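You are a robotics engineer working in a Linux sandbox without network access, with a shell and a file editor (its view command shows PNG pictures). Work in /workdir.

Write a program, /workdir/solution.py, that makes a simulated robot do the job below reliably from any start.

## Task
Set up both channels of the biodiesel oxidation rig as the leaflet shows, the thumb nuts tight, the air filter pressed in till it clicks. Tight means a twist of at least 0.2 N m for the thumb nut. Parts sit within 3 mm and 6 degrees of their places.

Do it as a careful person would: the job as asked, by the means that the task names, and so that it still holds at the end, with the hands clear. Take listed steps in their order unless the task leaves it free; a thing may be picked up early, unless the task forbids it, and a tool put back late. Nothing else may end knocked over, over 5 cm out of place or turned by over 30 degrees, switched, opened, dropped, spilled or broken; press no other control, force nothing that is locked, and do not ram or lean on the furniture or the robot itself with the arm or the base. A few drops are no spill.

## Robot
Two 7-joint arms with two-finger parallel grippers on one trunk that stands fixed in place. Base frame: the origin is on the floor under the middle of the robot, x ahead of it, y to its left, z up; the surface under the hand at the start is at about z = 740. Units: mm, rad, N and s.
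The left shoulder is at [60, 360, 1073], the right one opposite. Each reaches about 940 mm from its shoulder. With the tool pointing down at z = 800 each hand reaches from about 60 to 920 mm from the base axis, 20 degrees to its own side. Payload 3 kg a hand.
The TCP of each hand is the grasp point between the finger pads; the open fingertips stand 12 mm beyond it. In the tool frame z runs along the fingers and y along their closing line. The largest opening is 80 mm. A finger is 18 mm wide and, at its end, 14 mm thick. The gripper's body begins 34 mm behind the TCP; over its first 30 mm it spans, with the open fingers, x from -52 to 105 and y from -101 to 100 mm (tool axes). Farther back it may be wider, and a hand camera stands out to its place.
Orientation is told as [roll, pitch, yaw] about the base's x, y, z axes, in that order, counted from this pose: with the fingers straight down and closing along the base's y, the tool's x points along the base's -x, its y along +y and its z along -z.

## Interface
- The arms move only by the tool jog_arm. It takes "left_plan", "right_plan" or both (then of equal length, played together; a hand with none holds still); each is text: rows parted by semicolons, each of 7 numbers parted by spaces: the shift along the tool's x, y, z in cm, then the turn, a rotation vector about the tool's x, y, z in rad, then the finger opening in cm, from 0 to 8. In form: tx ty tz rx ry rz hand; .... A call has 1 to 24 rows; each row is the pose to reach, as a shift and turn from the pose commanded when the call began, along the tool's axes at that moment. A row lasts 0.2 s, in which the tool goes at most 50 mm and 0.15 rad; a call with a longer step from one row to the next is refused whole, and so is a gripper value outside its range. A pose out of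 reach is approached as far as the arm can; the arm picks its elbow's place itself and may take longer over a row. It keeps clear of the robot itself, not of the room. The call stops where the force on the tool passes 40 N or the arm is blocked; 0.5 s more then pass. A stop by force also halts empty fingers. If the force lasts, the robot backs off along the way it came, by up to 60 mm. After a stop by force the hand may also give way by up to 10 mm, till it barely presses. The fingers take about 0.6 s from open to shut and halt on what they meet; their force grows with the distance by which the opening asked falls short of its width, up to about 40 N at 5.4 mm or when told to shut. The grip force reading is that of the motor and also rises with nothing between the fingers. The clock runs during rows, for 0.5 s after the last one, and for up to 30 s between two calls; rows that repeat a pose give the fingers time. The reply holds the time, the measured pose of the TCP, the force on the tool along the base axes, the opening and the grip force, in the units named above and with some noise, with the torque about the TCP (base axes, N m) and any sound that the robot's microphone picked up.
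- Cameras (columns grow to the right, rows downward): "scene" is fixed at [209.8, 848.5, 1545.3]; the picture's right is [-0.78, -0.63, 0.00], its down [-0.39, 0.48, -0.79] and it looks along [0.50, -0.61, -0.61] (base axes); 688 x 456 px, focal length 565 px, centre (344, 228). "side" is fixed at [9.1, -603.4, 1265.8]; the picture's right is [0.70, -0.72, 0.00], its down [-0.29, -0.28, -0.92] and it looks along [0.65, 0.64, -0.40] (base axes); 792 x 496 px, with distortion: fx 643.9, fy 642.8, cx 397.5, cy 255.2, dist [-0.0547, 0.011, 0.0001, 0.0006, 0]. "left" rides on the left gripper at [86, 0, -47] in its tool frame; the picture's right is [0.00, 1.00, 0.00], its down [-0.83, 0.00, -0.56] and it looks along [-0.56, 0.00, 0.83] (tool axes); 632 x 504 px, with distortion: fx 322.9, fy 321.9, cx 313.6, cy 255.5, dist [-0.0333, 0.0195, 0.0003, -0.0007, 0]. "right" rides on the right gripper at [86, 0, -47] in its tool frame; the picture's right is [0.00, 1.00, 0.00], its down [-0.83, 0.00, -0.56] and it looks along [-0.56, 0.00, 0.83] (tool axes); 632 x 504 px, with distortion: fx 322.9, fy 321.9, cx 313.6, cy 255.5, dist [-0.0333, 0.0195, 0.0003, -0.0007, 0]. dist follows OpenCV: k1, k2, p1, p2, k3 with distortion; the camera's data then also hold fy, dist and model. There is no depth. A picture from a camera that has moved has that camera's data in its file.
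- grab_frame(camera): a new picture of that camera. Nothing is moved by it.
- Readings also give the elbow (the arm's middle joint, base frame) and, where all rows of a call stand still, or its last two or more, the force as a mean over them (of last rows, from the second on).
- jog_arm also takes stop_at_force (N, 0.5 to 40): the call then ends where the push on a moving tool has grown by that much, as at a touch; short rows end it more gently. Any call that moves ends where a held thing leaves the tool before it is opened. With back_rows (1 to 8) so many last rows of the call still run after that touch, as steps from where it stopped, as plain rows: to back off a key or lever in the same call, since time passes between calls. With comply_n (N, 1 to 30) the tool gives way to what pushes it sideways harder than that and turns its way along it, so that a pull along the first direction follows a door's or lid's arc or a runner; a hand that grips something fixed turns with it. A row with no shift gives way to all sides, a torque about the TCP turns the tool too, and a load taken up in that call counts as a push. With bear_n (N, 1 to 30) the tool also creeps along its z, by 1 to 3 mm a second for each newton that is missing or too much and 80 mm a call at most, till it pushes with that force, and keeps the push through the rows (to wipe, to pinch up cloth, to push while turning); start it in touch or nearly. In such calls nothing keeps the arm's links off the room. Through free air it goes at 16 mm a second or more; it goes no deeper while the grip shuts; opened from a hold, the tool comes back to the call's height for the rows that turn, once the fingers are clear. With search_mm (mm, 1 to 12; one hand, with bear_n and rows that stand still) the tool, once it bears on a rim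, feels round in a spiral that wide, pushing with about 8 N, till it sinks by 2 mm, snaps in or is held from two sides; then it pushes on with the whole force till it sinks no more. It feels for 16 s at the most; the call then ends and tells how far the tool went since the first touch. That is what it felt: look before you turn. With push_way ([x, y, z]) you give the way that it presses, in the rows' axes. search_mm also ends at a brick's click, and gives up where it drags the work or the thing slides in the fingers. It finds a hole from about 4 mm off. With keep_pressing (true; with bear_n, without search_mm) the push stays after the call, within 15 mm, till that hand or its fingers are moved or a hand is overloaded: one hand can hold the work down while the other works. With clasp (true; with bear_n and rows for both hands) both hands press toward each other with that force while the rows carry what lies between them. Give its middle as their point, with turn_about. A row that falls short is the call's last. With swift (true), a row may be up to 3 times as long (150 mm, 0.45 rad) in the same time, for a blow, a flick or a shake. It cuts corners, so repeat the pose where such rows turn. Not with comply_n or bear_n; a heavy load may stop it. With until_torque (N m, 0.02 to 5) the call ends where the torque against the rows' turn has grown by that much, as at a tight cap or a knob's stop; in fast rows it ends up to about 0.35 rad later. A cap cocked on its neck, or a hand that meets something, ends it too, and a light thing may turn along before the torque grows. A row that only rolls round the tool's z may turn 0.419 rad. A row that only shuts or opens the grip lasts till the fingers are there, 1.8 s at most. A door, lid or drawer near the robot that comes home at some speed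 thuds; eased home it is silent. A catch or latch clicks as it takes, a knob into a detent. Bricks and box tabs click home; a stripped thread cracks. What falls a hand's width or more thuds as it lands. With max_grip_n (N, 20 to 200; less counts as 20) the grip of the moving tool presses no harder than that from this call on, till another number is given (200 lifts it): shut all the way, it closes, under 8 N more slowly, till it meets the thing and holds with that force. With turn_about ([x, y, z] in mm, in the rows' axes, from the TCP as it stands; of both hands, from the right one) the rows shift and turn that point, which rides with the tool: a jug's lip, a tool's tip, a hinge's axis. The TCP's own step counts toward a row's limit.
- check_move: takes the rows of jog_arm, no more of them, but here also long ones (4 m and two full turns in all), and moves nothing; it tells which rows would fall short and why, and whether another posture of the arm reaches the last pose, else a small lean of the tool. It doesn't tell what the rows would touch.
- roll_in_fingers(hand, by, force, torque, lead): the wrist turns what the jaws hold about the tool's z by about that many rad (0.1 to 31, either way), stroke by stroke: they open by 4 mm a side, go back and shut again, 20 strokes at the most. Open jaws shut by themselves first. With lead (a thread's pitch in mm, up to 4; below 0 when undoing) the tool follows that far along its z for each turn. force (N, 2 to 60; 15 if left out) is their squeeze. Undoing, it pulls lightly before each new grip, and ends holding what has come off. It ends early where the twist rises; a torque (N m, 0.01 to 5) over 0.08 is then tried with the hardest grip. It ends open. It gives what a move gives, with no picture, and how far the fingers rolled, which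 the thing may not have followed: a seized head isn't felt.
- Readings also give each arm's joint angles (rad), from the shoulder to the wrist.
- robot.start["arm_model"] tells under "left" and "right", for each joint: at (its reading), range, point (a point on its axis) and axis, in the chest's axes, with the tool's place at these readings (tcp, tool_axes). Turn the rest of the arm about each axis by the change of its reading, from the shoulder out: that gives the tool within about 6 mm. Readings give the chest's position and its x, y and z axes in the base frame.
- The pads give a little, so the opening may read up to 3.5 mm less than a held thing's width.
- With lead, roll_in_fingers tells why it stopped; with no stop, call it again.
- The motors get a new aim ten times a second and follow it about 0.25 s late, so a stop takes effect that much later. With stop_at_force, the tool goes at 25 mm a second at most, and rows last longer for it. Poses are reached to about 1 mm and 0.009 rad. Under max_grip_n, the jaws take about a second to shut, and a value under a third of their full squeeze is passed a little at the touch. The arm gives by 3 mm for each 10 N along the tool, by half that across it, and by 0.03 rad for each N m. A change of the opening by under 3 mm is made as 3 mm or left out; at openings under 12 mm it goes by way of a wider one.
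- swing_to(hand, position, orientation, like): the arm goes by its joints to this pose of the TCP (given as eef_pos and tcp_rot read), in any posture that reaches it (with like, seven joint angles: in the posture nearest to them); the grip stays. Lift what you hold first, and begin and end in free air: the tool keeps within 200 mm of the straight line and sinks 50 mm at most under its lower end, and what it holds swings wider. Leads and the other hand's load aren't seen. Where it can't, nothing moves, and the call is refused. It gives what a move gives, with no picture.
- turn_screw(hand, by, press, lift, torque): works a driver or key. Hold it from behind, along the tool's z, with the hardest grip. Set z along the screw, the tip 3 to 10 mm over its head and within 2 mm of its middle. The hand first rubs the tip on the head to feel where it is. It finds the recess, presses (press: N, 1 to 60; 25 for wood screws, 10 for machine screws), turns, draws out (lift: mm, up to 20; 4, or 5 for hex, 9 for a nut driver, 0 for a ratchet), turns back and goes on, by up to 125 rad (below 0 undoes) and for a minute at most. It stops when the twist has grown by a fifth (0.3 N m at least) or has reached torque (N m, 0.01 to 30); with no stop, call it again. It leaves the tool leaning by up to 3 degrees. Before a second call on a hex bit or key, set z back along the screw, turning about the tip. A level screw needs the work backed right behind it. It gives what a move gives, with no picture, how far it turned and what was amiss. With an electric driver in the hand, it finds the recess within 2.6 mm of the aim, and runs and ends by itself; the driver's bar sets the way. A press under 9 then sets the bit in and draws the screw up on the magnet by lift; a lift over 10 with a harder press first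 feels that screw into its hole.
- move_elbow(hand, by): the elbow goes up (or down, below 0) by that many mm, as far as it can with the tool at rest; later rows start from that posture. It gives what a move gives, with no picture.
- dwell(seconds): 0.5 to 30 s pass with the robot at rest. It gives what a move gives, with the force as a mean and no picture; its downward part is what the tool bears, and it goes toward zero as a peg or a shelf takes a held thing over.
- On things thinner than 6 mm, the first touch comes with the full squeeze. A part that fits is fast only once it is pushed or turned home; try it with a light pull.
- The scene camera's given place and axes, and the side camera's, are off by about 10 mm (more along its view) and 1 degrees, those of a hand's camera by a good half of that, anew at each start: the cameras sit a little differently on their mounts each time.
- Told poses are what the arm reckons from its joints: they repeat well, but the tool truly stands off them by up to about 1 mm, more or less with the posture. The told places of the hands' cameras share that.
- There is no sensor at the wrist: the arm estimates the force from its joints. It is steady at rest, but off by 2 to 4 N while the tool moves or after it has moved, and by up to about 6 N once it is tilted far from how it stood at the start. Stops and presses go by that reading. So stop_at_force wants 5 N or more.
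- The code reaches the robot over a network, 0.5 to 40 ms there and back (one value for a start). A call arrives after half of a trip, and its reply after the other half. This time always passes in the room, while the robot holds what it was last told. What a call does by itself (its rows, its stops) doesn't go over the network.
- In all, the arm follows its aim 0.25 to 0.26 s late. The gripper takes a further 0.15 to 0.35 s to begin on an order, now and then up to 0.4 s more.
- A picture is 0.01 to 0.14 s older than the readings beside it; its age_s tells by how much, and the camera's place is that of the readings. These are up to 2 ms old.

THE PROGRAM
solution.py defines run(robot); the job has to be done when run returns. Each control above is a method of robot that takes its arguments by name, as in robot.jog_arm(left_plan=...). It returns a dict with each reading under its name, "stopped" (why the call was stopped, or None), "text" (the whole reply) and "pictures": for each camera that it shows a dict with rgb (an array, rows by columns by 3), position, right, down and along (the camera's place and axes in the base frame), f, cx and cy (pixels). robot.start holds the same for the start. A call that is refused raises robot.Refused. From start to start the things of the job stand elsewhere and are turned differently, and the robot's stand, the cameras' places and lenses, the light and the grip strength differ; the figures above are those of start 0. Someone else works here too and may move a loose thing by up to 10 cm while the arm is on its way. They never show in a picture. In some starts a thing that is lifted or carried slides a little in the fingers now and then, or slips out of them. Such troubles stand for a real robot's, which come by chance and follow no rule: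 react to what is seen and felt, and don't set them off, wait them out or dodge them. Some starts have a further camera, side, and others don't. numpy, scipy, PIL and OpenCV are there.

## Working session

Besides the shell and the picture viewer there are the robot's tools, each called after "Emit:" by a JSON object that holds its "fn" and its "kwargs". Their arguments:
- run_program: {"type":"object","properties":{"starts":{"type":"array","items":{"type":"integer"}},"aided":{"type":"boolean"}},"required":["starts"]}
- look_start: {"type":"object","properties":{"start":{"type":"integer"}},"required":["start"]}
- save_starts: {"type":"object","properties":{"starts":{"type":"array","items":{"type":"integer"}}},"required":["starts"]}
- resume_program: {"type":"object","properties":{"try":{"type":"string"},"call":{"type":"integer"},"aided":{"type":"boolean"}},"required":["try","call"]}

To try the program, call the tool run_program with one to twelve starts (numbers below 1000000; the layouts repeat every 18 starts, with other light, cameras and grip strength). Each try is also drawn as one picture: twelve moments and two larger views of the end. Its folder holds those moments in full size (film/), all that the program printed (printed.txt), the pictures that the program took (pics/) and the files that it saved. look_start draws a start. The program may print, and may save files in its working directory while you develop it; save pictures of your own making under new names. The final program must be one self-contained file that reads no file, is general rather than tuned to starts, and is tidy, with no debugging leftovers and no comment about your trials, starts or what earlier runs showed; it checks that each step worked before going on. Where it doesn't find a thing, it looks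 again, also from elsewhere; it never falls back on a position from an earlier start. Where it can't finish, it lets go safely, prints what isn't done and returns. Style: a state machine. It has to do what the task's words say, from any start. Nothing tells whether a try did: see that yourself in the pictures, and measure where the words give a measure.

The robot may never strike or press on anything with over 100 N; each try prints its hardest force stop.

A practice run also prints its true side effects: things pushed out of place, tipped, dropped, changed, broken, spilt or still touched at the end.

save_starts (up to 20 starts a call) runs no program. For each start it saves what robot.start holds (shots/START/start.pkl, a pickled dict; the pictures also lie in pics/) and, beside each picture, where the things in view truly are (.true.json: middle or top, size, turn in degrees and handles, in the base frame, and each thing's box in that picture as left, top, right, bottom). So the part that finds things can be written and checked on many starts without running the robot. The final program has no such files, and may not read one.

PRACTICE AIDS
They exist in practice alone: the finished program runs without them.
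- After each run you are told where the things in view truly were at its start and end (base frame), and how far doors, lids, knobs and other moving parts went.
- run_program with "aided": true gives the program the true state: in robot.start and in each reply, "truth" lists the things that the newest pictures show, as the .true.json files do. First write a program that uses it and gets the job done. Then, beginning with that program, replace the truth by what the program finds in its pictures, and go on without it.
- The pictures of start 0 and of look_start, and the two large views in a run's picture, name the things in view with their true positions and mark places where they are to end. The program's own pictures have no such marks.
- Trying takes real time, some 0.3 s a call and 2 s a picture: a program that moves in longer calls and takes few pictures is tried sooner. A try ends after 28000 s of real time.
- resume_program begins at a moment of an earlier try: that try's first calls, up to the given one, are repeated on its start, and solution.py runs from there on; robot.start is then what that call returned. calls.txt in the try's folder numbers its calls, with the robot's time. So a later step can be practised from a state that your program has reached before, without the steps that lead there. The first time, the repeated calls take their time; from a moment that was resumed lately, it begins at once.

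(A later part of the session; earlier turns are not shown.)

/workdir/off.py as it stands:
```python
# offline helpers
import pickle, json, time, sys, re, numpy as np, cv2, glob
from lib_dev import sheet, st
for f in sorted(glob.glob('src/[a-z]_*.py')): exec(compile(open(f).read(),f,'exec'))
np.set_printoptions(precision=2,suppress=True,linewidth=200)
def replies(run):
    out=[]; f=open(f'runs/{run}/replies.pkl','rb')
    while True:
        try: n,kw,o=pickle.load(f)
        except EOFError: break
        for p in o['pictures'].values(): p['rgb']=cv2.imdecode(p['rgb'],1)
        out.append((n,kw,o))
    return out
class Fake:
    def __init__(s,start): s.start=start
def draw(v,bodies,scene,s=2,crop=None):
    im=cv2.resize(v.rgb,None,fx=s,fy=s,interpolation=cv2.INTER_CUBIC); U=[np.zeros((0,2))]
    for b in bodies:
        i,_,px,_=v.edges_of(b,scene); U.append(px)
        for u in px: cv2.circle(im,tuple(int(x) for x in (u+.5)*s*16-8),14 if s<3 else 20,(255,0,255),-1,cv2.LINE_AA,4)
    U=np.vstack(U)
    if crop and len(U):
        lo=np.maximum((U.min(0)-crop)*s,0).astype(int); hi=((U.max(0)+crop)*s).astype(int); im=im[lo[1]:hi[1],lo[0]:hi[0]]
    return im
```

```bash
cd /workdir && cat src/a_vision.py
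```

```text
from dataclasses import dataclass
from functools import cached_property

import cv2
import numpy as np
from scipy.optimize import least_squares
from scipy.spatial.transform import Rotation

UP = np.array([0.0, 0.0, 1.0])

# Hue (degrees), its tolerance, and the least and most saturation.
COLOURS = {"red": (0, 12, 0.25, 1.01), "orange": (21, 9, 0.35, 1.01), "yellow": (40, 10, 0.35, 1.01),
           "green": (139, 14, 0.24, 1.01), "glass": (162, 24, 0.045, 0.3), "sky": (202, 10, 0.2, 1.01),
           "blue": (221, 10, 0.33, 1.01)}


# ---------------------------------------------------------------- poses (4 x 4, mm)

def pose(x=0.0, y=0.0, z=0.0, yaw=0.0):
    c, s = np.cos(yaw), np.sin(yaw)
    return np.array([[c, -s, 0, x], [s, c, 0, y], [0, 0, 1, z], [0, 0, 0, 1.0]])


def twist(v):
    """The pose made of a shift and a rotation vector."""
    T = np.eye(4)
    T[:3, 3] = v[:3]
    T[:3, :3] = cv2.Rodrigues(np.array(v[3:], float))[0]
    return T


def untwist(T):
    return np.r_[T[:3, 3], Rotation.from_matrix(T[:3, :3]).as_rotvec()]


def turn(x=0.0, y=0.0, z=0.0):
    return twist([0, 0, 0, x, y, z])


def inv(T):
    out = np.eye(4)
    out[:3, :3] = T[:3, :3].T
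    out[:3, 3] = -T[:3, :3].T @ T[:3, 3]
    return out


def apply(T, points):
    return np.asarray(points, float) @ T[:3, :3].T + T[:3, 3]


def unit(v):
    return v / (np.linalg.norm(v, axis=-1, keepdims=True) + 1e-12)


def yaw_of(T):
    return float(np.arctan2(T[1, 0], T[0, 0]))


def lean_of(T):
    return float(np.arccos(np.clip(T[2, 2], -1, 1)))


def wrap(a):
    return (a + np.pi) % (2 * np.pi) - np.pi


# ---------------------------------------------------------------- shapes

class Shape:
    """A rigid thing as a camera sees it: sampled edges, and the solids that hide edges.

    An edge's sign is +1 where its outer side is the brighter one, -1 where it is the
    darker one and 0 where either may be.
    """

    def __init__(self, clear=False):
        self.clear = clear
        self.edges = []
        self.cylinders = []
        self.boxes = []
        self.colour, self.spots = None, np.zeros((0, 3))

    def paint(self, colour, spots):
        """Name the shape's colour, and points at which it shows from all sides."""
        self.colour, self.spots = colour, np.array(spots, float)

    def add(self, other, T):
        """Take in another shape, set upright at a multiple of a quarter turn."""
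        s = other.samples
        self.edges.append((np.c_[apply(T, s[:, :3]), s[:, 3:6] @ T[:3, :3].T, s[:, 6:9] @ T[:3, :3].T, s[:, 9:]], ""))
        for x, y, z0, z1, r in () if other.clear else other.cylinders:
            self.cylinders.append((*apply(T, (x, y, z0)), z1 + T[2, 3], r))
        for box in other.boxes:
            self.boxes.append(np.sort(apply(T, box.reshape(2, 3)), axis=0).ravel())

    def edge(self, points, along, outward, sign=0, radius=0.0, tag=""):
        n = len(points)
        self.edges.append((np.c_[points, np.broadcast_to(along, (n, 3)), np.broadcast_to(outward, (n, 3)),
                                 np.full(n, radius), np.full(n, sign)], tag))

    def circle(self, x, y, z, r, sign=0, start=0.0, end=2 * np.pi, tag=""):
        n = int(np.clip((end - start) * r / 2.0, 4 + 2 * (end - start), 48))
        a = start + (np.arange(n) + 0.5) / n * (end - start)
        out = np.c_[np.cos(a), np.sin(a), np.zeros(n)]
        self.edge(r * out + (x, y, z), np.cross(UP, out), out, sign, tag=tag)

    def line(self, a, b, outward=(0, 0, 0), sign=0, radius=0.0, tag=""):
        a, b = np.array(a, float), np.array(b, float)
        n = int(np.clip(np.linalg.norm(b - a) / 2.0, 3, 22))
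        self.edge(a + np.outer((np.arange(n) + 0.5) / n, b - a), unit(b - a), outward, sign, radius, tag)

    def rod(self, a, b, r, sign=0, tag=""):
        """The two outlines of a round bar."""
        self.line(a, b, sign=sign, radius=r, tag=tag)
        self.line(a, b, sign=sign, radius=-r, tag=tag)

    def cylinder(self, x, y, z0, z1, r, ends=(True, True), sign=0, tag=""):
        margin = min(1.5, (z1 - z0) / 4)
        self.rod((x, y, z0 + margin), (x, y, z1 - margin), r, sign, tag)
        for z, seen in zip((z0, z1), ends):
            if seen:
                self.circle(x, y, z, r, tag=tag)
        self.cylinders.append((x, y, z0, z1, r))

    def box(self, lo, hi, inset=2.0, foot=True, tag=""):
        lo, hi = np.array(lo, float), np.array(hi, float)
        for axis in range(3):
            u, v = (axis + 1) % 3, (axis + 2) % 3
            for cu in (lo, hi):
                for cv in (lo, hi):
                    a, b = np.zeros(3), np.zeros(3)
                    a[u] = b[u] = cu[u]
                    a[v] = b[v] = cv[v]
                    a[axis], b[axis] = lo[axis] + inset, hi[axis] - inset
                    if foot or max(a[2], b[2]) > lo[2]:
                        self.line(a, b, tag=tag)
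        self.boxes.append(np.r_[lo, hi])

    def done(self):
        self.samples = np.vstack([e for e, _ in self.edges]) if self.edges else np.zeros((0, 11))
        self.group = np.repeat(np.arange(len(self.edges)), [len(e) for e, _ in self.edges])
        self.tags = np.array([tag for _, tag in self.edges], str)[self.group]
        self.cylinders = np.array(self.cylinders, float).reshape(-1, 5)
        self.boxes = np.array(self.boxes, float).reshape(-1, 6)
        x, y, z0, z1, r = self.cylinders.T
        corners = np.vstack([self.samples[:, :3], self.boxes.reshape(-1, 3), np.c_[x - r, y - r, z0], np.c_[x + r, y + r, z1]])
        self.lo, self.hi = corners.min(0), corners.max(0)
        self.middle, self.radius = (self.lo + self.hi) / 2, np.linalg.norm(self.hi - self.lo) / 2
        return self

    @cached_property
    def skin(self):
        """Points a few mm apart on the solids' surfaces."""
        def marks(a, b, step=5.0):
            return np.linspace(a, b, int(np.ceil((b - a) / step)) + 1)

        points = []
        for box in self.boxes:
            p = np.stack(np.meshgrid(*map(marks, box[:3], box[3:])), -1).reshape(-1, 3)
            points.append(p[((p == box[:3]) | (p == box[3:])).any(1)])
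        for x, y, z0, z1, r in self.cylinders:
            for radius, z in [(r, z) for z in marks(z0, z1, 8)] + [(q, z1) for q in marks(0, r, 7)[:-1]]:
                a = marks(0, 2 * np.pi, 3.5 / max(radius, 2))[1:]
                points.append(np.c_[x + radius * np.cos(a), y + radius * np.sin(a), np.full(len(a), z)])
        return np.vstack(points)

    def outline(self, eye):
        """Edge points, their directions and their outer sides, seen from eye."""
        s = self.samples
        side = unit(np.cross(s[:, 3:6], s[:, :3] - eye))
        radius = s[:, 9:10]
        outward = np.where(radius != 0, side * np.sign(radius), s[:, 6:9])
        return s[:, :3] + side * radius, s[:, 3:6], outward

    def hides(self, points, eye, grow):
        """Which points this shape, grown by so much, hides from eye."""
        d = eye - points
        d = np.where(np.abs(d) < 1e-9, 1e-9, d)

        def crossed(lo, hi):
            t0, t1 = (lo - grow - points) / d, (hi + grow - points) / d
            near, far = np.minimum(t0, t1).max(-1), np.maximum(t0, t1).min(-1)
            return (near < far) & (far > 0) & (near < 1)

        hidden = crossed(self.lo, self.hi)
        if not hidden.any():
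            return hidden
        points, d = points[hidden], d[hidden]
        x, y, z0, z1, r = self.cylinders.T[:, :, None]
        px, py = points[:, 0] - x, points[:, 1] - y
        a = d[:, 0] ** 2 + d[:, 1] ** 2
        b = px * d[:, 0] + py * d[:, 1]
        disc = b * b - a * (px * px + py * py - (r + grow) ** 2)
        root = np.sqrt(np.maximum(disc, 0))
        t0, t1 = (z0 - grow - points[:, 2]) / d[:, 2], (z1 + grow - points[:, 2]) / d[:, 2]
        near = np.maximum((-b - root) / a, np.minimum(t0, t1))
        far = np.minimum((-b + root) / a, np.maximum(t0, t1))
        hidden[hidden] = (((disc > 0) & (near < far) & (far > 0) & (near < 1)).any(0)
                          | crossed(self.boxes[:, None, :3], self.boxes[:, None, 3:]).any(0))
        return hidden


class Body:
    """A shape at a pose."""

    def __init__(self, shape, T):
        self.shape, self.T = shape, T

    @property
    def middle(self):
        return self.T[:3, :3] @ self.shape.middle + self.T[:3, 3]


def finger_shape(gap):
    """The gripper in its tool frame, as far as it hides things."""
    s = Shape()
    for side in (-1, 1):
        for x, y0, y1, z0, z1 in ((10, -1, 16, -9, 13), (11, 4, 22, -20, -5), (12, 2, 28, -40, -16)):
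            ys = sorted((side * (gap / 2 + y0), side * (gap / 2 + y1)))
            s.boxes.append((-x, ys[0], z0, x, ys[1], z1))
    s.boxes.append((-20, -101, -100, 20, 101, -34))
    return s.done()


# ---------------------------------------------------------------- pictures

class View:
    """A picture, with the pose that its camera had and the hand as it stood in the camera's frame."""

    def __init__(self, picture, T, hand):
        self.T, self.hand = T, hand
        self.rgb = np.asarray(picture["rgb"])
        self.image = cv2.GaussianBlur(self.rgb.astype(np.float32), (0, 0), 0.6)
        self.f = np.array([picture["f"], picture.get("fy", picture["f"])], float)
        self.c = np.array([picture["cx"], picture["cy"]], float)
        self.dist = np.array(picture.get("dist", np.zeros(5)), float)
        self.size = np.array(self.rgb.shape[1::-1])
        self.fields, self.masks = {}, {}

    @property
    def eye(self):
        return self.T[:3, 3]

    def lens(self, q):
        """Pixels of points that are given in the camera's frame."""
        z = np.maximum(q[..., 2], 1.0)
        x, y = np.clip(q[..., 0] / z, -2, 2), np.clip(q[..., 1] / z, -2, 2)
        k1, k2, p1, p2, k3 = self.dist
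        r = x * x + y * y
        s = 1 + r * (k1 + r * (k2 + r * k3))
        return np.stack([x * s + 2 * p1 * x * y + p2 * (r + 2 * x * x),
                         y * s + p1 * (r + 2 * y * y) + 2 * p2 * x * y], -1) * self.f + self.c

    def project(self, points):
        return self.lens(apply(inv(self.T), points))

    def rays(self, pixels):
        K = np.array([[self.f[0], 0, self.c[0]], [0, self.f[1], self.c[1]], [0, 0, 1]])
        xy = cv2.undistortPoints(np.array(pixels, float).reshape(-1, 1, 2), K, self.dist).reshape(-1, 2)
        return unit(np.c_[xy, np.ones(len(xy))] @ self.T[:3, :3].T)

    def on_level(self, pixels, z):
        d = self.rays(pixels)
        return self.eye + d * ((z - self.eye[2]) / np.minimum(d[:, 2], -1e-3))[:, None]

    def inside(self, pixels, margin=4):
        return ((pixels > margin) & (pixels < self.size - 1 - margin)).all(-1)

    def sample(self, pixels, image=None):
        image = self.image if image is None else image
        pixels = np.asarray(pixels, np.float32)
        flat = pixels.reshape(-1, 2)
        rows = -(-len(flat) // 512)
        flat = np.resize(flat, (rows, 512, 2))
        out = cv2.remap(image, flat, None, cv2.INTER_LINEAR, borderMode=cv2.BORDER_REPLICATE)
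        count = int(np.prod(pixels.shape[:-1]))
        return out.reshape((-1,) + image.shape[2:])[:count].reshape(pixels.shape[:-1] + image.shape[2:])

    def sees(self, points, scene, own=None, through_glass=True):
        """Which points lie in the picture with nothing of the scene in front of them."""
        seen = self.inside(self.project(points)) & ((points - self.eye) @ self.T[:3, 2] > 15)
        if not seen.any():
            return seen
        hand = Body(self.hand.shape, self.T @ self.hand.T)
        screens = [(hand, 0.7)] + [(b, -0.35) for b in scene if b is not own] + ([(own, -0.25)] if own else [])
        middles = np.array([body.middle for body, _ in screens]) - self.eye
        along = np.maximum(unit(points[seen] - self.eye) @ middles.T, 0).max(0)
        misses = np.sqrt(np.maximum((middles ** 2).sum(1) - along ** 2, 0))
        for (body, grow), miss in zip(screens, misses):
            if miss < body.shape.radius and not (body.shape.clear and through_glass) and seen.any():
                back = inv(body.T)
                seen[seen] = ~body.shape.hides(apply(back, points[seen]), apply(back, self.eye), grow)
        return seen

    def edges_of(self, body, scene):
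        """The body's visible edge samples: numbers, points (its own frame), pixels, normals."""
        points, along, outward = body.shape.outline(apply(inv(body.T), self.eye))
        index = np.flatnonzero(self.sees(apply(body.T, points), scene, body))
        points, along, outward = points[index], along[index], outward[index]
        M = inv(self.T) @ body.T
        pixels = self.lens(apply(M, points))
        step = self.lens(apply(M, points + 0.2 * along)) - pixels
        normals = unit(step)[:, ::-1] * (1, -1)
        side = ((self.lens(apply(M, points + 0.2 * outward)) - pixels) * normals).sum(1)
        normals[side < 0] *= -1
        scale = 0.2 * self.f[0] / np.maximum(apply(M, points)[:, 2], 1)
        keep = np.linalg.norm(step, axis=1) > 0.25 * scale
        return index[keep], points[keep], pixels[keep], normals[keep]

    def field(self, scale):
        """Edges of about that many pixels' width, as strength times (cos, sin) of twice their direction."""
        if scale not in self.fields:
            image = cv2.GaussianBlur(self.image, (0, 0), 0.75 * scale)
            gx, gy = (cv2.Sobel(image, cv2.CV_32F, *d) * scale / 5 for d in ((1, 0), (0, 1)))
            light = 3 * (image.mean(2) + 20)
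            doubled = np.dstack([(gx * gx - gy * gy).sum(2), 2 * (gx * gy).sum(2)]) / light[..., None]
            strength = np.linalg.norm(doubled, axis=2, keepdims=True)
            self.fields[scale] = doubled / (strength + 0.12)
        return self.fields[scale]

    def mask(self, colour):
        """Where the picture has this colour, once the grey of the room is made neutral."""
        if not self.masks:
            image = cv2.GaussianBlur(self.image, (0, 0), 0.9)
            pixels, cast = image[::4, ::4].reshape(-1, 3), np.ones(3)
            for tolerance in (0.3, 0.1, 0.06):
                q = pixels / cast
                grey = pixels[(np.ptp(q, axis=1) < tolerance * q.max(1)) & (q.max(1) > 50) & (q.max(1) < 235)]
                if len(grey):
                    cast = np.median(grey / grey.mean(1, keepdims=True), axis=0)
            hue, sat, value = cv2.split(cv2.cvtColor((image / cast).astype(np.float32), cv2.COLOR_RGB2HSV))
            for name, (middle, width, least, most) in COLOURS.items():
                near = np.abs((hue - middle + 180) % 360 - 180) < width
                self.masks[name] = near & (sat > least) & (sat < most) & (value > 25)
            around = cv2.resize(cv2.medianBlur(value[::4, ::4].clip(0, 255).astype(np.uint8), 51), tuple(self.size))
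            self.masks["black"] = (value < 0.78 * around) & (sat * value < 22)
        return self.masks[colour].astype(np.float32)

    def contrast(self, pixels, normals, signs, offsets):
        """Strength of an edge across each normal, at each of the offsets along it."""
        along = normals[:, None, ::-1] * (1, -1)
        line = pixels[:, None] + normals[:, None] * offsets[None, :, None]
        across = 0.75 * normals[:, None]
        outer = sum(self.sample(line + across + k * along) for k in (-1.2, 0, 1.2)) / 3
        inner = sum(self.sample(line - across + k * along) for k in (-1.2, 0, 1.2)) / 3
        step = outer - inner
        strength = np.linalg.norm(step, axis=2) / np.sqrt(3 * ((outer + inner).mean(2) / 2 + 20))
        return np.where(step.sum(2) * signs[:, None] < 0, 0.15 * strength, strength)

    def nearest_edges(self, pixels, normals, signs, reach):
        """For each sample the offset of the likeliest edge within reach, and a weight for it."""
        offsets = np.arange(-reach - 0.5, reach + 0.75, 0.5)
        g = self.contrast(pixels, normals, signs, offsets)
        peak = (g[:, 1:-1] >= g[:, :-2]) & (g[:, 1:-1] > g[:, 2:])
        score = np.where(peak, np.sqrt(np.minimum(g[:, 1:-1], 3.0)), 0) * np.exp(-0.5 * (offsets[1:-1] / (0.8 * reach)) ** 2)
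        k = score.argmax(1) + 1
        rows = np.arange(len(k))
        a, b, c = g[rows, k - 1], g[rows, k], g[rows, k + 1]
        found = offsets[k] + 0.25 * (a - c) / np.minimum(a - 2 * b + c, -1e-6)
        weight = np.clip((b - 0.22) / 0.6, 0, 1) * (score.max(1) > 0)
        return np.where(weight > 0, found, 0), weight


# ---------------------------------------------------------------- fitting shapes to pictures

class Unknown:
    """A pose that a fit may change, with the spread (mm, rad) of its first guess on each axis.

    It moves bodies and views. The axes are those of the body's or the camera's own frame,
    or of the frame given in it; a spread of zero holds an axis fixed.
    """

    def __init__(self, movers, spread, frame=None):
        self.movers = list(movers)
        self.spread = np.array(spread, float)
        self.frame = np.eye(4) if frame is None else frame
        self.value = np.zeros(6)

    def change(self, step):
        self.value += step
        D = self.frame @ twist(step) @ inv(self.frame)
        for mover in self.movers:
            mover.T = mover.T @ D


def fit(views, bodies, unknowns, scene, reaches=(6, 4, 2.5, 2, 1.5, 1.5)):
    """Change the unknowns till the bodies' edges lie on the pictures' edges.

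    Returns for each body the share of its visible edge samples that met an edge, and their number.
    """
    n = 6 * len(unknowns)
    spread = np.concatenate([u.spread for u in unknowns]) if unknowns else np.zeros(0)
    free = spread > 0
    nudges = [twist(d) for d in np.diag([0.01] * 3 + [1e-4] * 3)]
    for reach in reaches:
        rows, gaps, weights = [], [], []
        met, seen = np.zeros(len(bodies)), np.zeros(len(bodies))
        for view in views:
            for b, body in enumerate(bodies):
                index, points, pixels, normals = view.edges_of(body, scene)
                if not len(index):
                    continue
                gap, weight = view.nearest_edges(pixels, normals, body.shape.samples[index, 10], reach)
                met[b] += ((np.abs(gap) < 1.1) * np.minimum(3 * weight, 1)).sum()
                seen[b] += len(index)
                M = inv(view.T) @ body.T
                J = np.zeros((len(index), n))
                for k, u in enumerate(unknowns):
                    moves_view = any(m is view for m in u.movers)
                    if moves_view or any(m is body for m in u.movers):
                        for axis in np.flatnonzero(u.spread):
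                            D = u.frame @ nudges[axis] @ inv(u.frame)
                            moved = view.lens(apply(inv(D) @ M if moves_view else M @ D, points))
                            J[:, 6 * k + axis] = ((moved - pixels) * normals).sum(1) / (0.01 if axis < 3 else 1e-4)
                rows.append(J[:, free])
                gaps.append(gap)
                weights.append(weight)
        if not rows or not free.any():
            break
        J, gap, weight = np.vstack(rows), np.concatenate(gaps), np.concatenate(weights)
        value = np.concatenate([u.value for u in unknowns])[free]
        prior = 6.0 / spread[free] ** 2
        step = np.zeros(free.sum())
        for scale in (reach, 0.5 * reach, 0.35 * reach, 0.35 * reach):
            w = weight / (1 + ((gap - J @ step) / scale) ** 2) ** 1.5
            step = np.linalg.solve((J * w[:, None]).T @ J + np.diag(prior), J.T @ (w * gap) - prior * value)
        full = np.zeros(n)
        full[free] = step
        for k, u in enumerate(unknowns):
            u.change(full[6 * k:6 * k + 6])
    return met / np.maximum(seen, 1), seen
```

```bash
cd /workdir && cat src/b_shapes.py src/c_finding.py; cat dev/main.py dev/rec.py build.py
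```

```text
# ---------------------------------------------------------------- the rig and its parts
# Sizes in mm. The rig's origin is on the bench between the wells, x to the back, y to channel A.
# A part's origin is on its main axis at its lowest point.

DECK = 55.0
WELL_Y, POST_Y, RING_Y, PORT_X, PORT_Y = 42.0, 77.0, 117.0, 50.0, 35.0
AIR_X, PROBE_X = 50.0, -38.0


def rig_shape():
    s = Shape()
    s.boxes.append((-60, -153, 0, 70, 153, DECK))
    s.line((-60, -72, DECK), (-60, 72, DECK), tag="front")
    s.line((70, -72, DECK), (70, 72, DECK), (1, 0, 0), 1, tag="back")
    s.circle(AIR_X, 0, DECK, 3.0, 1, tag="air")
    s.circle(PROBE_X, 0, DECK, 2.3, 1, tag="probe")
    for side in (1, -1):
        s.line((-56, side * 76, DECK - 0.6), (66, side * 76, DECK - 0.6), (0, side, 0), 1, tag="seam")
        s.circle(0, side * WELL_Y, DECK, 20.4, 1, tag="well")
        s.circle(0, side * RING_Y, DECK + 7, 25.6, -1, tag="ring")
        s.circle(0, side * RING_Y, DECK + 8, 30, 1, tag="ring")
        s.circle(0, side * RING_Y, DECK, 30, 1, tag="ring")
        s.circle(0, side * RING_Y, DECK, 25.6, -1, tag="ring")
        for a in np.linspace(0, 2 * np.pi, 40, endpoint=False):
            s.cylinders.append((27.8 * np.cos(a), side * RING_Y + 27.8 * np.sin(a), DECK, DECK + 7.5, 2.4))
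        s.cylinder(0, side * POST_Y, DECK, 125, 6.5, (False, True), tag="post")
        s.cylinder(0, side * POST_Y, 125, 151.2, 4, (False, False), tag="stud")
        s.circle(0, side * POST_Y, 152.3, 3.1, tag="stud top")
        s.cylinder(PORT_X, side * PORT_Y, DECK, 123.4, 4.9, (False, False), tag="pipe")
        s.cylinder(PORT_X, side * PORT_Y, 123.4, 141.4, 7.4, tag="port")
        s.circle(PORT_X, side * PORT_Y, 140.8, 3.2, 1, tag="port hole")
    s.paint("black", [(x, y, DECK) for x in (-10, 10) for y in (-WELL_Y, WELL_Y)])
    return s.done()


def sleeve_shape():
    s = Shape()
    s.cylinder(0, 0, 1, 46, 20, (True, False), tag="body")
    s.cylinder(0, 0, 46, 58, 23, tag="flange")
    s.circle(0, 0, 58, 17.5, tag="bore")
    return s.done()


def glass_shape(r, height):
    s = Shape(clear=True)
    s.cylinder(0, 0, 0.4, height - 0.3, r - 0.15, tag="wall")
    s.circle(0, 0, height - 0.3, r - 2, tag="bore")
    s.circle(0, 0, height - 16, r + 0.2, tag="band")
    s.circle(0, 0, height - 13, r + 0.2, tag="band")
    s.paint("glass", [(0, 0, z) for z in np.linspace(0.4, 0.9, 8) * height])
    return s.done()


def plate(s, r, ear, ear_r, z0, z1):
    """A drop-shaped plate whose ear lies on the x axis."""
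    a = np.arccos((r - ear_r) / ear)
    for z in (z0, z1):
        s.circle(0, 0, z, r, start=a, end=2 * np.pi - a, tag="round")
        s.circle(ear, 0, z, ear_r, start=-a, end=a, tag="ear")
        for side in (1, -1):
            n = np.array([np.cos(a), side * np.sin(a), 0])
            s.line(n * r + (0, 0, z), n * ear_r + (ear, 0, z), n, tag="flank")
    for t in np.linspace(0, 1, 9):
        s.cylinders.append((t * ear, 0, z0, z1, r + t * (ear_r - r)))


def cover_shape():
    s = Shape()
    plate(s, 26.85, 40, 8.85, 7, 15)
    s.circle(40, 0, 15, 4.4, tag="ear hole")
    s.circle(-9, 0, 15, 6.3, 1, tag="hole")
    s.cylinder(12, 0, 15, 23, 6.4, tag="boss")
    s.circle(12, 0, 22.6, 3.25, 1, tag="boss hole")
    s.cylinder(0, 0, 0, 7, 21, (True, False), tag="spigot")
    s.paint("blue", [(x, y, 15) for x, y in ((-21, 0), (-8, 17), (-8, -17), (10, 16), (10, -16), (28, 6), (28, -6))])
    return s.done()


def head_shape():
    s = Shape()
    plate(s, 18.85, 35, 8.85, 7, 15)
    s.circle(35, 0, 15, 4.4, tag="ear hole")
    s.circle(7, 0, 15, 3.35, 1, tag="hole")
    s.circle(-7, 0, 15, 3.35, 1, tag="hole")
    s.cylinder(0, 0, 0, 7, 12, (True, False), tag="spigot")
    s.paint("red", [(x, y, 15) for x, y in ((-14, 0), (0, 12), (0, -12), (14, 8), (14, -8), (24, 0))])
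    return s.done()


def nut_shape():
    s = Shape()
    s.cylinder(0, 0, 4, 14, 13, tag="knurl")
    s.cylinder(0, 0, 0, 4, 8, (True, False), tag="collar")
    s.circle(0, 0, 14, 4, 1, tag="hole")
    s.paint("black", [(x, y, 11) for x, y in ((7, 0), (-7, 0), (0, 7), (0, -7))])
    return s.done()


def lance_shape():
    """The long leg on the z axis, the short one 50 mm along x."""
    s = Shape()
    s.cylinder(0, 0, 0, 105, 2.9, (True, False), tag="long leg")
    s.cylinder(50, 0, 93, 105, 2.9, (True, False), tag="short leg")
    for x in (0, 50):
        s.cylinder(x, 0, 105, 111.5, 4.85, tag="collar")
        s.cylinder(x, 0, 111.5, 130, 2.9, (False, False), tag="neck")
    s.box((14, -5.8, 132.6), (36, 5.8, 146.8), tag="block")
    s.boxes += [(-2, -2.9, 130, 13, 2.9, 142), (37, -2.9, 130, 52, 2.9, 142)]
    s.paint("green", [(x, 0, 140) for x in (19, 25, 31)] + [(0, 0, 108), (50, 0, 108)])
    return s.done()


def bridge_shape():
    s = Shape()
    for x in (-28, 28):
        s.cylinder(x, 0, 0, 14, 3, (True, False), tag="leg")
        s.cylinder(x, 0, 14, 20, 4.85, tag="collar")
        s.cylinder(x, 0, 20, 39, 2.8, (False, False), tag="neck")
    s.box((-11.7, -5.8, 41.5), (11.7, 5.8, 55.6), tag="block")
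    s.boxes += [(-30, -2.8, 39, -13, 2.8, 51), (13, -2.8, 39, 30, 2.8, 51)]
    s.paint("yellow", [(x, 0, 48.5) for x in (-7, 0, 7)] + [(-28, 0, 17), (28, 0, 17)])
    return s.done()


def electrode_shape():
    s = Shape()
    s.cylinder(0, 0, 0, 58, 5.9, (True, False), tag="shaft")
    s.cylinder(0, 0, 58, 82.5, 8.9, tag="cap")
    s.circle(0, 0, 84, 7.5, tag="top")
    s.paint("black", [(0, 0, z) for z in (42, 50, 58, 66)])
    return s.done()


def probe_shape():
    s = Shape()
    s.cylinder(0, 0, 0.5, 36, 1.9, (True, False), tag="shaft")
    s.cylinder(0, 0, 36, 64.5, 7, tag="cap")
    s.circle(0, 0, 66, 5.5, tag="top")
    s.paint("orange", [(0, 0, z) for z in (42, 51, 60)])
    return s.done()


def filter_shape():
    s = Shape()
    s.cylinder(0, 0, 1.5, 12, 2.8, (True, False), tag="shaft")
    s.cylinder(0, 0, 12.5, 56, 11, tag="cap")
    s.circle(0, 0, 26, 11, tag="band")
    s.circle(0, 0, 44, 11, tag="band")
    s.circle(0, 0, 58, 9, tag="top")
    s.paint("sky", [(0, 0, z) for z in (16, 22, 28, 34)])
    return s.done()


def rack_shape(depth, width):
    s = Shape()
    s.box((-depth / 2, -width / 2, 0), (depth / 2, width / 2, 42), foot=False, tag="rack")
    return s.done()


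SHAPES = {"rig": rig_shape(), "sleeve": sleeve_shape(), "tube": glass_shape(16, 120),
          "cup": glass_shape(25, 70), "cover": cover_shape(), "head": head_shape(), "nut": nut_shape(),
          "lance": lance_shape(), "bridge": bridge_shape(), "electrode": electrode_shape(),
          "probe": probe_shape(), "filter": filter_shape(),
          "glass rack": rack_shape(76, 204), "electrode rack": rack_shape(80, 210)}

# What each rack holds, and where in its own frame.
SLOTS = {"glass rack": [("lance", pose(-21.5, -83.5, 5)), ("lance", pose(-21.5, -41.5, 5)),
                        ("tube", pose(-1, 5.5, 6)), ("tube", pose(-1, 65.5, 6))],
         "electrode rack": [("bridge", pose(30, 55, 28, np.pi / 2)), ("bridge", pose(30, -45, 28, np.pi / 2)),
                            ("electrode", pose(-20, 85, 6)), ("electrode", pose(-20, 35, 6)),
                            ("probe", pose(-20, -20, 6)), ("filter", pose(-20, -75, 30))]}


def full_rack(name):
    """A rack with all that it holds, in the colour of its first two parts."""
    s = Shape()
    s.add(SHAPES[name], np.eye(4))
    for kind, slot in SLOTS[name]:
        s.add(SHAPES[kind], slot)
    first = [(SHAPES[kind], slot) for kind, slot in SLOTS[name][:2]]
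    s.paint(first[0][0].colour, np.vstack([apply(slot, shape.spots) for shape, slot in first]))
    return s.done()


# ---------------------------------------------------------------- searching pictures for a shape

def grid(half, step, heights=(0.0,)):
    line = np.arange(-np.ceil(half / step), np.ceil(half / step) + 1) * step
    return np.stack(np.meshgrid(line, line, heights), -1).reshape(-1, 3)


def shifted_pixels(view, points, shifts):
    """Where the points show for each of the small shifts."""
    pixels = view.project(points)
    slopes = np.stack([view.project(points + d) - view.project(points - d) for d in 5 * np.eye(3)]) / 10
    return (pixels.ravel() + shifts @ slopes.reshape(3, -1)).reshape(len(shifts), -1, 2)


def colour_match(views, body, scene, shifts=np.zeros((1, 3))):
    """For each shift of the body, the share of its spots that have its colour."""
    if body.shape.colour is None:
        return np.ones(len(shifts))
    total, count = np.zeros(len(shifts)), 0
    for view in views:
        spots = apply(body.T, body.shape.spots)
        spots = spots[view.sees(spots, [b for b in scene if b is not body], through_glass=body.shape.colour != "glass")]
        if len(spots):
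            total += view.sample(shifted_pixels(view, spots, shifts), view.mask(body.shape.colour)).sum(1)
            count += len(spots)
    return total / max(count, 1)


def edge_match(views, body, scene, shifts, step):
    """For each shift of the body, how well its edges lie along the pictures' edges."""
    total, count = np.zeros(len(shifts)), 0
    for view in views:
        _, points, _, normals = view.edges_of(body, scene)
        if len(points) < 10:
            continue
        some = np.linspace(0, len(points) - 1, min(len(points), 90)).astype(int)
        points, (nx, ny) = apply(body.T, points[some]), normals[some].T
        scale = 0.5 * step * view.f[0] / np.linalg.norm(points.mean(0) - view.eye)
        field = view.field(float(np.clip(2 ** np.round(np.log2(scale)), 1, 4)))
        found = view.sample(shifted_pixels(view, points, shifts), field)
        total += found.reshape(len(shifts), -1) @ np.c_[nx * nx - ny * ny, 2 * nx * ny].ravel()
        count += len(points)
    return total / max(count, 50)


def has_colour(views, shape, place, turns, shifts):
    """Whether the shape's colour shows anywhere round this place."""
    if shape.colour is None:
        return True
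    spots = apply(turns[0], shape.spots.mean(0)) + place + shifts
    for view in views:
        pixels = view.project(spots)
        pixels = pixels[view.inside(pixels)]
        if len(pixels) and view.sample(pixels, view.mask(shape.colour)).sum() > 1.5:
            return True
    return False


def guesses(views, shape, scene, places, turns, shifts, step):
    """The two best shifts of each turn at each place, as (score, pose), the best first."""
    found = []
    for place in places:
        for T in turns if has_colour(views, shape, place, turns, shifts) else ():
            body = Body(shape, pose(*place) @ T)
            colour = colour_match(views, body, scene, shifts)
            some = shifts[colour > 0.3]
            if len(some):
                score = edge_match(views, body, scene, some, step) * np.minimum(0.4 + colour[colour > 0.3], 1)
                for _ in range(2):
                    best = some[score.argmax()]
                    found.append((score.max(), pose(*best) @ body.T))
                    score[np.linalg.norm(some - best, axis=1) < 20] = 0
    return sorted(found, key=lambda guess: -guess[0])


def seek(views, shape, scene, places, turns, half, step, spread, count=1, heights=(0.0,), allowed=None):
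    """Up to count bodies of this shape, each within half of one of the places, with their fits' shares."""
    tried, found = [], []
    for score, T in guesses(views, shape, scene, places, turns, grid(half, step, heights), step):
        if len(tried) >= 2 * count + 1 or score < 0.08:
            break
        body = Body(shape, T)
        if any(np.linalg.norm((T - other)[:3, 3]) < 8 and np.linalg.norm((T - other)[:3, :3]) < 0.6 for other in tried) \
                or (allowed and not allowed(body)):
            continue
        tried.append(T)
        (share,), (seen,) = fit(views, [body], [Unknown([body], spread)], scene, (2 * step, 1.5 * step, 3, 2, 1.5))
        if seen > 25 and colour_match(views, body, scene)[0] > 0.3:
            found.append((share, body))
    best = []
    for share, body in sorted(found, key=lambda pair: -pair[0]):
        if all(np.linalg.norm((body.T - other.T)[:2, 3]) > 24 for _, other in best):
            best.append((share, body))
    return best[:count]

import io, base64, traceback
np.set_printoptions(precision=2, suppress=True, linewidth=220)
_G = globals(); _N = None; _R = None


class _P(pickle.Pickler):
    def persistent_id(self, o):
        if isinstance(o, Recorder): return ("robot",)
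        if isinstance(o, type) and _G.get(o.__name__) is o: return ("class", o.__name__)
        if isinstance(o, Shape):
            for k, v in SHAPES.items():
                if v is o: return ("shape", k)
        if isinstance(o, Kind):
            for k, v in KINDS.items():
                if v is o: return ("kind", k)
        if isinstance(o, View): return ("none",)
        if isinstance(o, dict) and "pictures" in o and o["pictures"]: return ("none",)


class _U(pickle.Unpickler):
    def persistent_load(self, p):
        return {"robot": lambda: _R, "class": lambda: _G[p[1]], "shape": lambda: SHAPES[p[1]], "kind": lambda: KINDS[p[1]], "none": lambda: None}[p[0]]()


def note(*w):
    if w[0] == "STATE":
        job = w[2]
        b = io.BytesIO(); _P(b, 4).dump(job)
        with open("states.pkl", "ab") as f: pickle.dump((_R.n, w[1], b.getvalue()), f)
        if w[1] == "choose":
            _N.write("=== %s call %d t=%.0f\n" % (job.todo[:1], _R.n, _R.t)); _N.flush()
            if job.todo and (job.todo[0] == DEV_STOP): job.todo = []
            return
        w = ("--", w[1])
    _N.write("%4d " % _R.n + " ".join("%.2f" % x if isinstance(x, float) else str(x) for x in w).replace("np.float64", "").replace("array", "") + "\n"); _N.flush()


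def print(*w):
    import builtins
    _N.write("PRINT " + " ".join(map(str, w)) + "\n"); _N.flush()
    _G["_np"] = _G.get("_np", 0) + 1
    if _G["_np"] <= 2: builtins.print(*w)


def run(robot):
    global _N, _R
    _R = Recorder(robot); _N = open("notes.txt", "w")
    try:
        if DEV_RESUME:
            n, state, blob = DEV_RESUME
            _R.n = n
            job = _U(io.BytesIO(base64.b64decode(blob))).load()
            for k, v in vars(Job(_Blank(robot))).items():
                if not hasattr(job, k): setattr(job, k, v)
            job.run(getattr(job, state))
        else:
            Job(_R).run()
    except Exception:
        _N.write(traceback.format_exc()); _N.flush(); print(traceback.format_exc()[-600:])


class _Blank:
    def __init__(self, robot):
        p = dict(position=[0, 0, 0], right=[1, 0, 0], down=[0, 1, 0], along=[0, 0, 1])
        self.start = dict(robot.start, pictures=dict(left=p, right=p), arm_model={n: dict(point=[[0, 0, 0]]) for n in ("left", "right")})
        for n in ("left", "right"):
            for k, v in (("_eef_pos", [0, 0, 0]), ("_tcp_rot", [0, 0, 0]), ("_finger_gap", 0), ("_force", [0, 0, 0]), ("_grasp_force", 0)): self.start.setdefault(n + k, v)
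        self.start.setdefault("chest position", [0, 0, 0])


# ================================================================ dev recorder
import pickle, time as _time


class Recorder:
    def __init__(self, robot):
        self._r = robot; self.start = robot.start; self.Refused = robot.Refused; self.n = 0; self.t = robot.start.get("time_s", 0)
        self.log = open("log.txt", "w"); self.f = open("replies.pkl", "wb"); self._dump("start", {}, robot.start)

    def _dump(self, name, kw, o):
        o = dict(o); P = {}
        for c, p in o.get("pictures", {}).items():
            if c in ("left", "right"):
                p = dict(p); p["rgb"] = cv2.imencode(".png", np.asarray(p["rgb"]))[1]; P[c] = p
        o["pictures"] = P
        pickle.dump((name, kw, o), self.f); self.f.flush()

    def __getattr__(self, name):
        def call(**kw):
            self.n += 1
            self.log.write("\n#%d %s %s\n" % (self.n, name, {k: (v if not isinstance(v, str) or len(v) < 20 else "%d rows ..%s" % (v.count(";") + 1, v.split(";")[-1])) for k, v in kw.items()}))
            o = getattr(self._r, name)(**kw)
            self.t = o.get("time_s", self.t)
            self.log.write(o.get("text", "") + "\nSTOPPED=%s KEYS=%s\n" % (o.get("stopped"), [k for k in o if not k.startswith(("left_", "right_", "chest")) and k not in ("text", "stopped", "time_s", "pictures")])); self.log.flush()
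            self._dump(name, kw, o)
            return o
        return call
#!/usr/bin/env python3
"""build.py [--stop kind,side] [--resume RUN CALL [STATE]] [--extra file]"""
import sys, glob, pickle, base64
a=sys.argv[1:]; stop=None; res=None; extra=''
if '--stop' in a: k,s=a[a.index('--stop')+1].split(','); stop=(k,int(s))
if '--resume' in a:
    i=a.index('--resume'); run,call=a[i+1],int(a[i+2]); want=a[i+3] if len(a)>i+3 and not a[i+3].startswith('--') else None
    f=open(f'runs/{run}/states.pkl','rb')
    while True:
        n,state,blob=pickle.load(f)
        if n==call and want in (None,state): res=(n,state,base64.b64encode(blob).decode()); print('resume at',n,state); break
if '--extra' in a: extra=open(a[a.index('--extra')+1]).read()
src=''.join(open(f).read() for f in sorted(glob.glob('src/[a-f]_*.py')))
src+=open('dev/rec.py').read()+'\nDEV_STOP=%r\nDEV_RESUME=%r\n'%(stop,res)+open('dev/main.py').read()+extra
compile(src,'solution.py','exec'); open('solution.py','w').write(src)
```

```bash
cd /workdir && ls runs | tail -20; ls runs/010_start0; cat ed.py nt.sh lg.sh show.py rp.py; nproc; free -g
```

```text
005_start13
006_start13
007_start0
007_start3
007_start4
007_start6
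007_start8
007_start9
008_start13
008_start5
008_start6
008_start8
009_start13
009_start5
009_start6
009_start8
010_start0
010_start13
010_start5
010_start6
calls.txt
film
film.png
log.txt
notes.txt
pics
printed.txt
replies.pkl
solution.py
states.pkl
def sub(f,a,b,n=1):
    f='src/'+{'a':'a_vision','b':'b_shapes','c':'c_finding','d':'d_arm','e':'e_planning','f':'f_job'}[f]+'.py' if len(f)==1 else f
    s=open(f).read(); assert s.count(a)>=1,(f,a); assert n==0 or s.count(a)==1,('many',f,a); open(f,'w').write(s.replace(a,b))
def between(f,a,b,new):
    """replace from marker a up to (not including) marker b"""
    f='src/'+{'a':'a_vision','b':'b_shapes','c':'c_finding','d':'d_arm','e':'e_planning','f':'f_job'}[f]+'.py' if len(f)==1 else f
    s=open(f).read(); i=s.index(a); j=s.index(b,i+1) if b else len(s); open(f,'w').write(s[:i]+new+s[j:])
#!/bin/bash
# nt.sh run.start [from-pattern] : compact notes
f=runs/${1/./_start}/notes.txt
sed -n "/${2:-=== }/,\$p" $f | grep -v -e PRINT -e ' -- ' ${3:+-e "$3"} | sed -e 's/  */ /g' -e 's/\[ /[/g' -e 's/ \]/]/g' -e 's/(\(0\.[0-9][0-9]\)[0-9]*)/\1/' -e 's/-0\. /0 /g;s/ 0\. / 0 /g' | cut -c1-220
#!/bin/bash
# lg.sh run.start arm from to : compact log
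f=runs/${1/./_start}/log.txt
o=left; [ $2 = left ] && o=right
sed -n "/^#$3 /,/^#$(( $4 + 1 )) /p" $f | grep -v -e "^$o" -e '^chest' -e '^$' -e STOPPED -e 'joint' -e elbow -e 'picture' | sed -e "s/^$2_//" | tr '\n' ' ' | sed 's/#/\n#/g' | cut -c1-520; echo
# show.py out cols scale crop run.start:call,call ...
import sys,re,pickle,cv2,numpy as np
from lib_dev import sheet
def reps(r):
    out=[]; f=open(f'runs/{r}/replies.pkl','rb')
    while True:
        try: out.append(pickle.load(f))
        except EOFError: break
    n0=int(re.search(r'#(\d+)',open(f'runs/{r}/log.txt').read())[1])-1
    return {n0+i:o for i,o in enumerate(out)}
if __name__=='__main__':
  out,cols,s,crop=sys.argv[1],int(sys.argv[2]),float(sys.argv[3]),sys.argv[4]
  ims=[];L=[]
  for a in sys.argv[5:]:
    r,cs=a.split(':'); R=reps(r.replace('.','_start'))
    for c in cs.split(','):
        im=cv2.imdecode(list(R[int(c)][2]['pictures'].values())[0]['rgb'],1)
        if crop!='-':
            x0,y0,x1,y1=map(int,crop.split(',')); im=im[y0:y1,x0:x1]
        ims.append(im); L.append(r+':'+c)
  sheet(ims,cols,out,s,flip=False,labels=L)
# offline replay helpers
from off import *
import io
from show import reps
_G=globals()
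class Replay:
    Refused=Exception
    def __init__(s,R,n): s.R,s.n=R,n
    def __getattr__(s,name):
        def call(**kw):
            s.n+=1
            while s.R[s.n][0]!=name: s.n+=1
            return s.reply(s.n)
        return call
    def reply(s,n):
        o=dict(s.R[n][2]); o['pictures']={c:dict(p,rgb=cv2.imdecode(p['rgb'],1)) for c,p in o['pictures'].items()}; return o
def states(run):
    out=[]; f=open(f'runs/{run}/states.pkl','rb')
    while True:
        try: out.append(pickle.load(f))
        except EOFError: return out
_cache={}
def load(run,call,state=None):
    """the job as it was at the last state entry at or before this call"""
    run=run.replace('.','_start')
    if run not in _cache: _cache[run]=(reps(run),states(run))
    R,S=_cache[run]
    n,name,blob=[s for s in S if s[0]<=call and state in (None,s[1])][-1]
    rob=Replay(R,n)
    class U(pickle.Unpickler):
        def persistent_load(s,p): return {"robot": lambda: rob, "class": lambda: _G[p[1]], "shape": lambda: SHAPES[p[1]], "kind": lambda: KINDS[p[1]], "none": lambda: None}[p[0]]()
    job=U(io.BytesIO(blob)).load(); job.state_name=name
    return job
def view_at(run,call):
    job=load(run,call-1); rob=job.robot; o=rob.reply(call); name=list(o['pictures'])[0]
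    arm=job.arms[1 if name=='left' else -1]
    arm.gap=next(rob.R[k][2][name+'_finger_gap'] for k in range(call,-1,-1) if name+'_finger_gap' in rob.R[k][2])
    rob.n=call-1
    return job,arm,job.look(arm)
def note(*w):
    if VERB and w[0]!='STATE': print(*["%.2f"%x if isinstance(x,float) else x for x in w])
VERB=False
2
               total        used        free      shared  buff/cache   available
Mem:               3           0           3           0           0           3
Swap:              0           0           0
```

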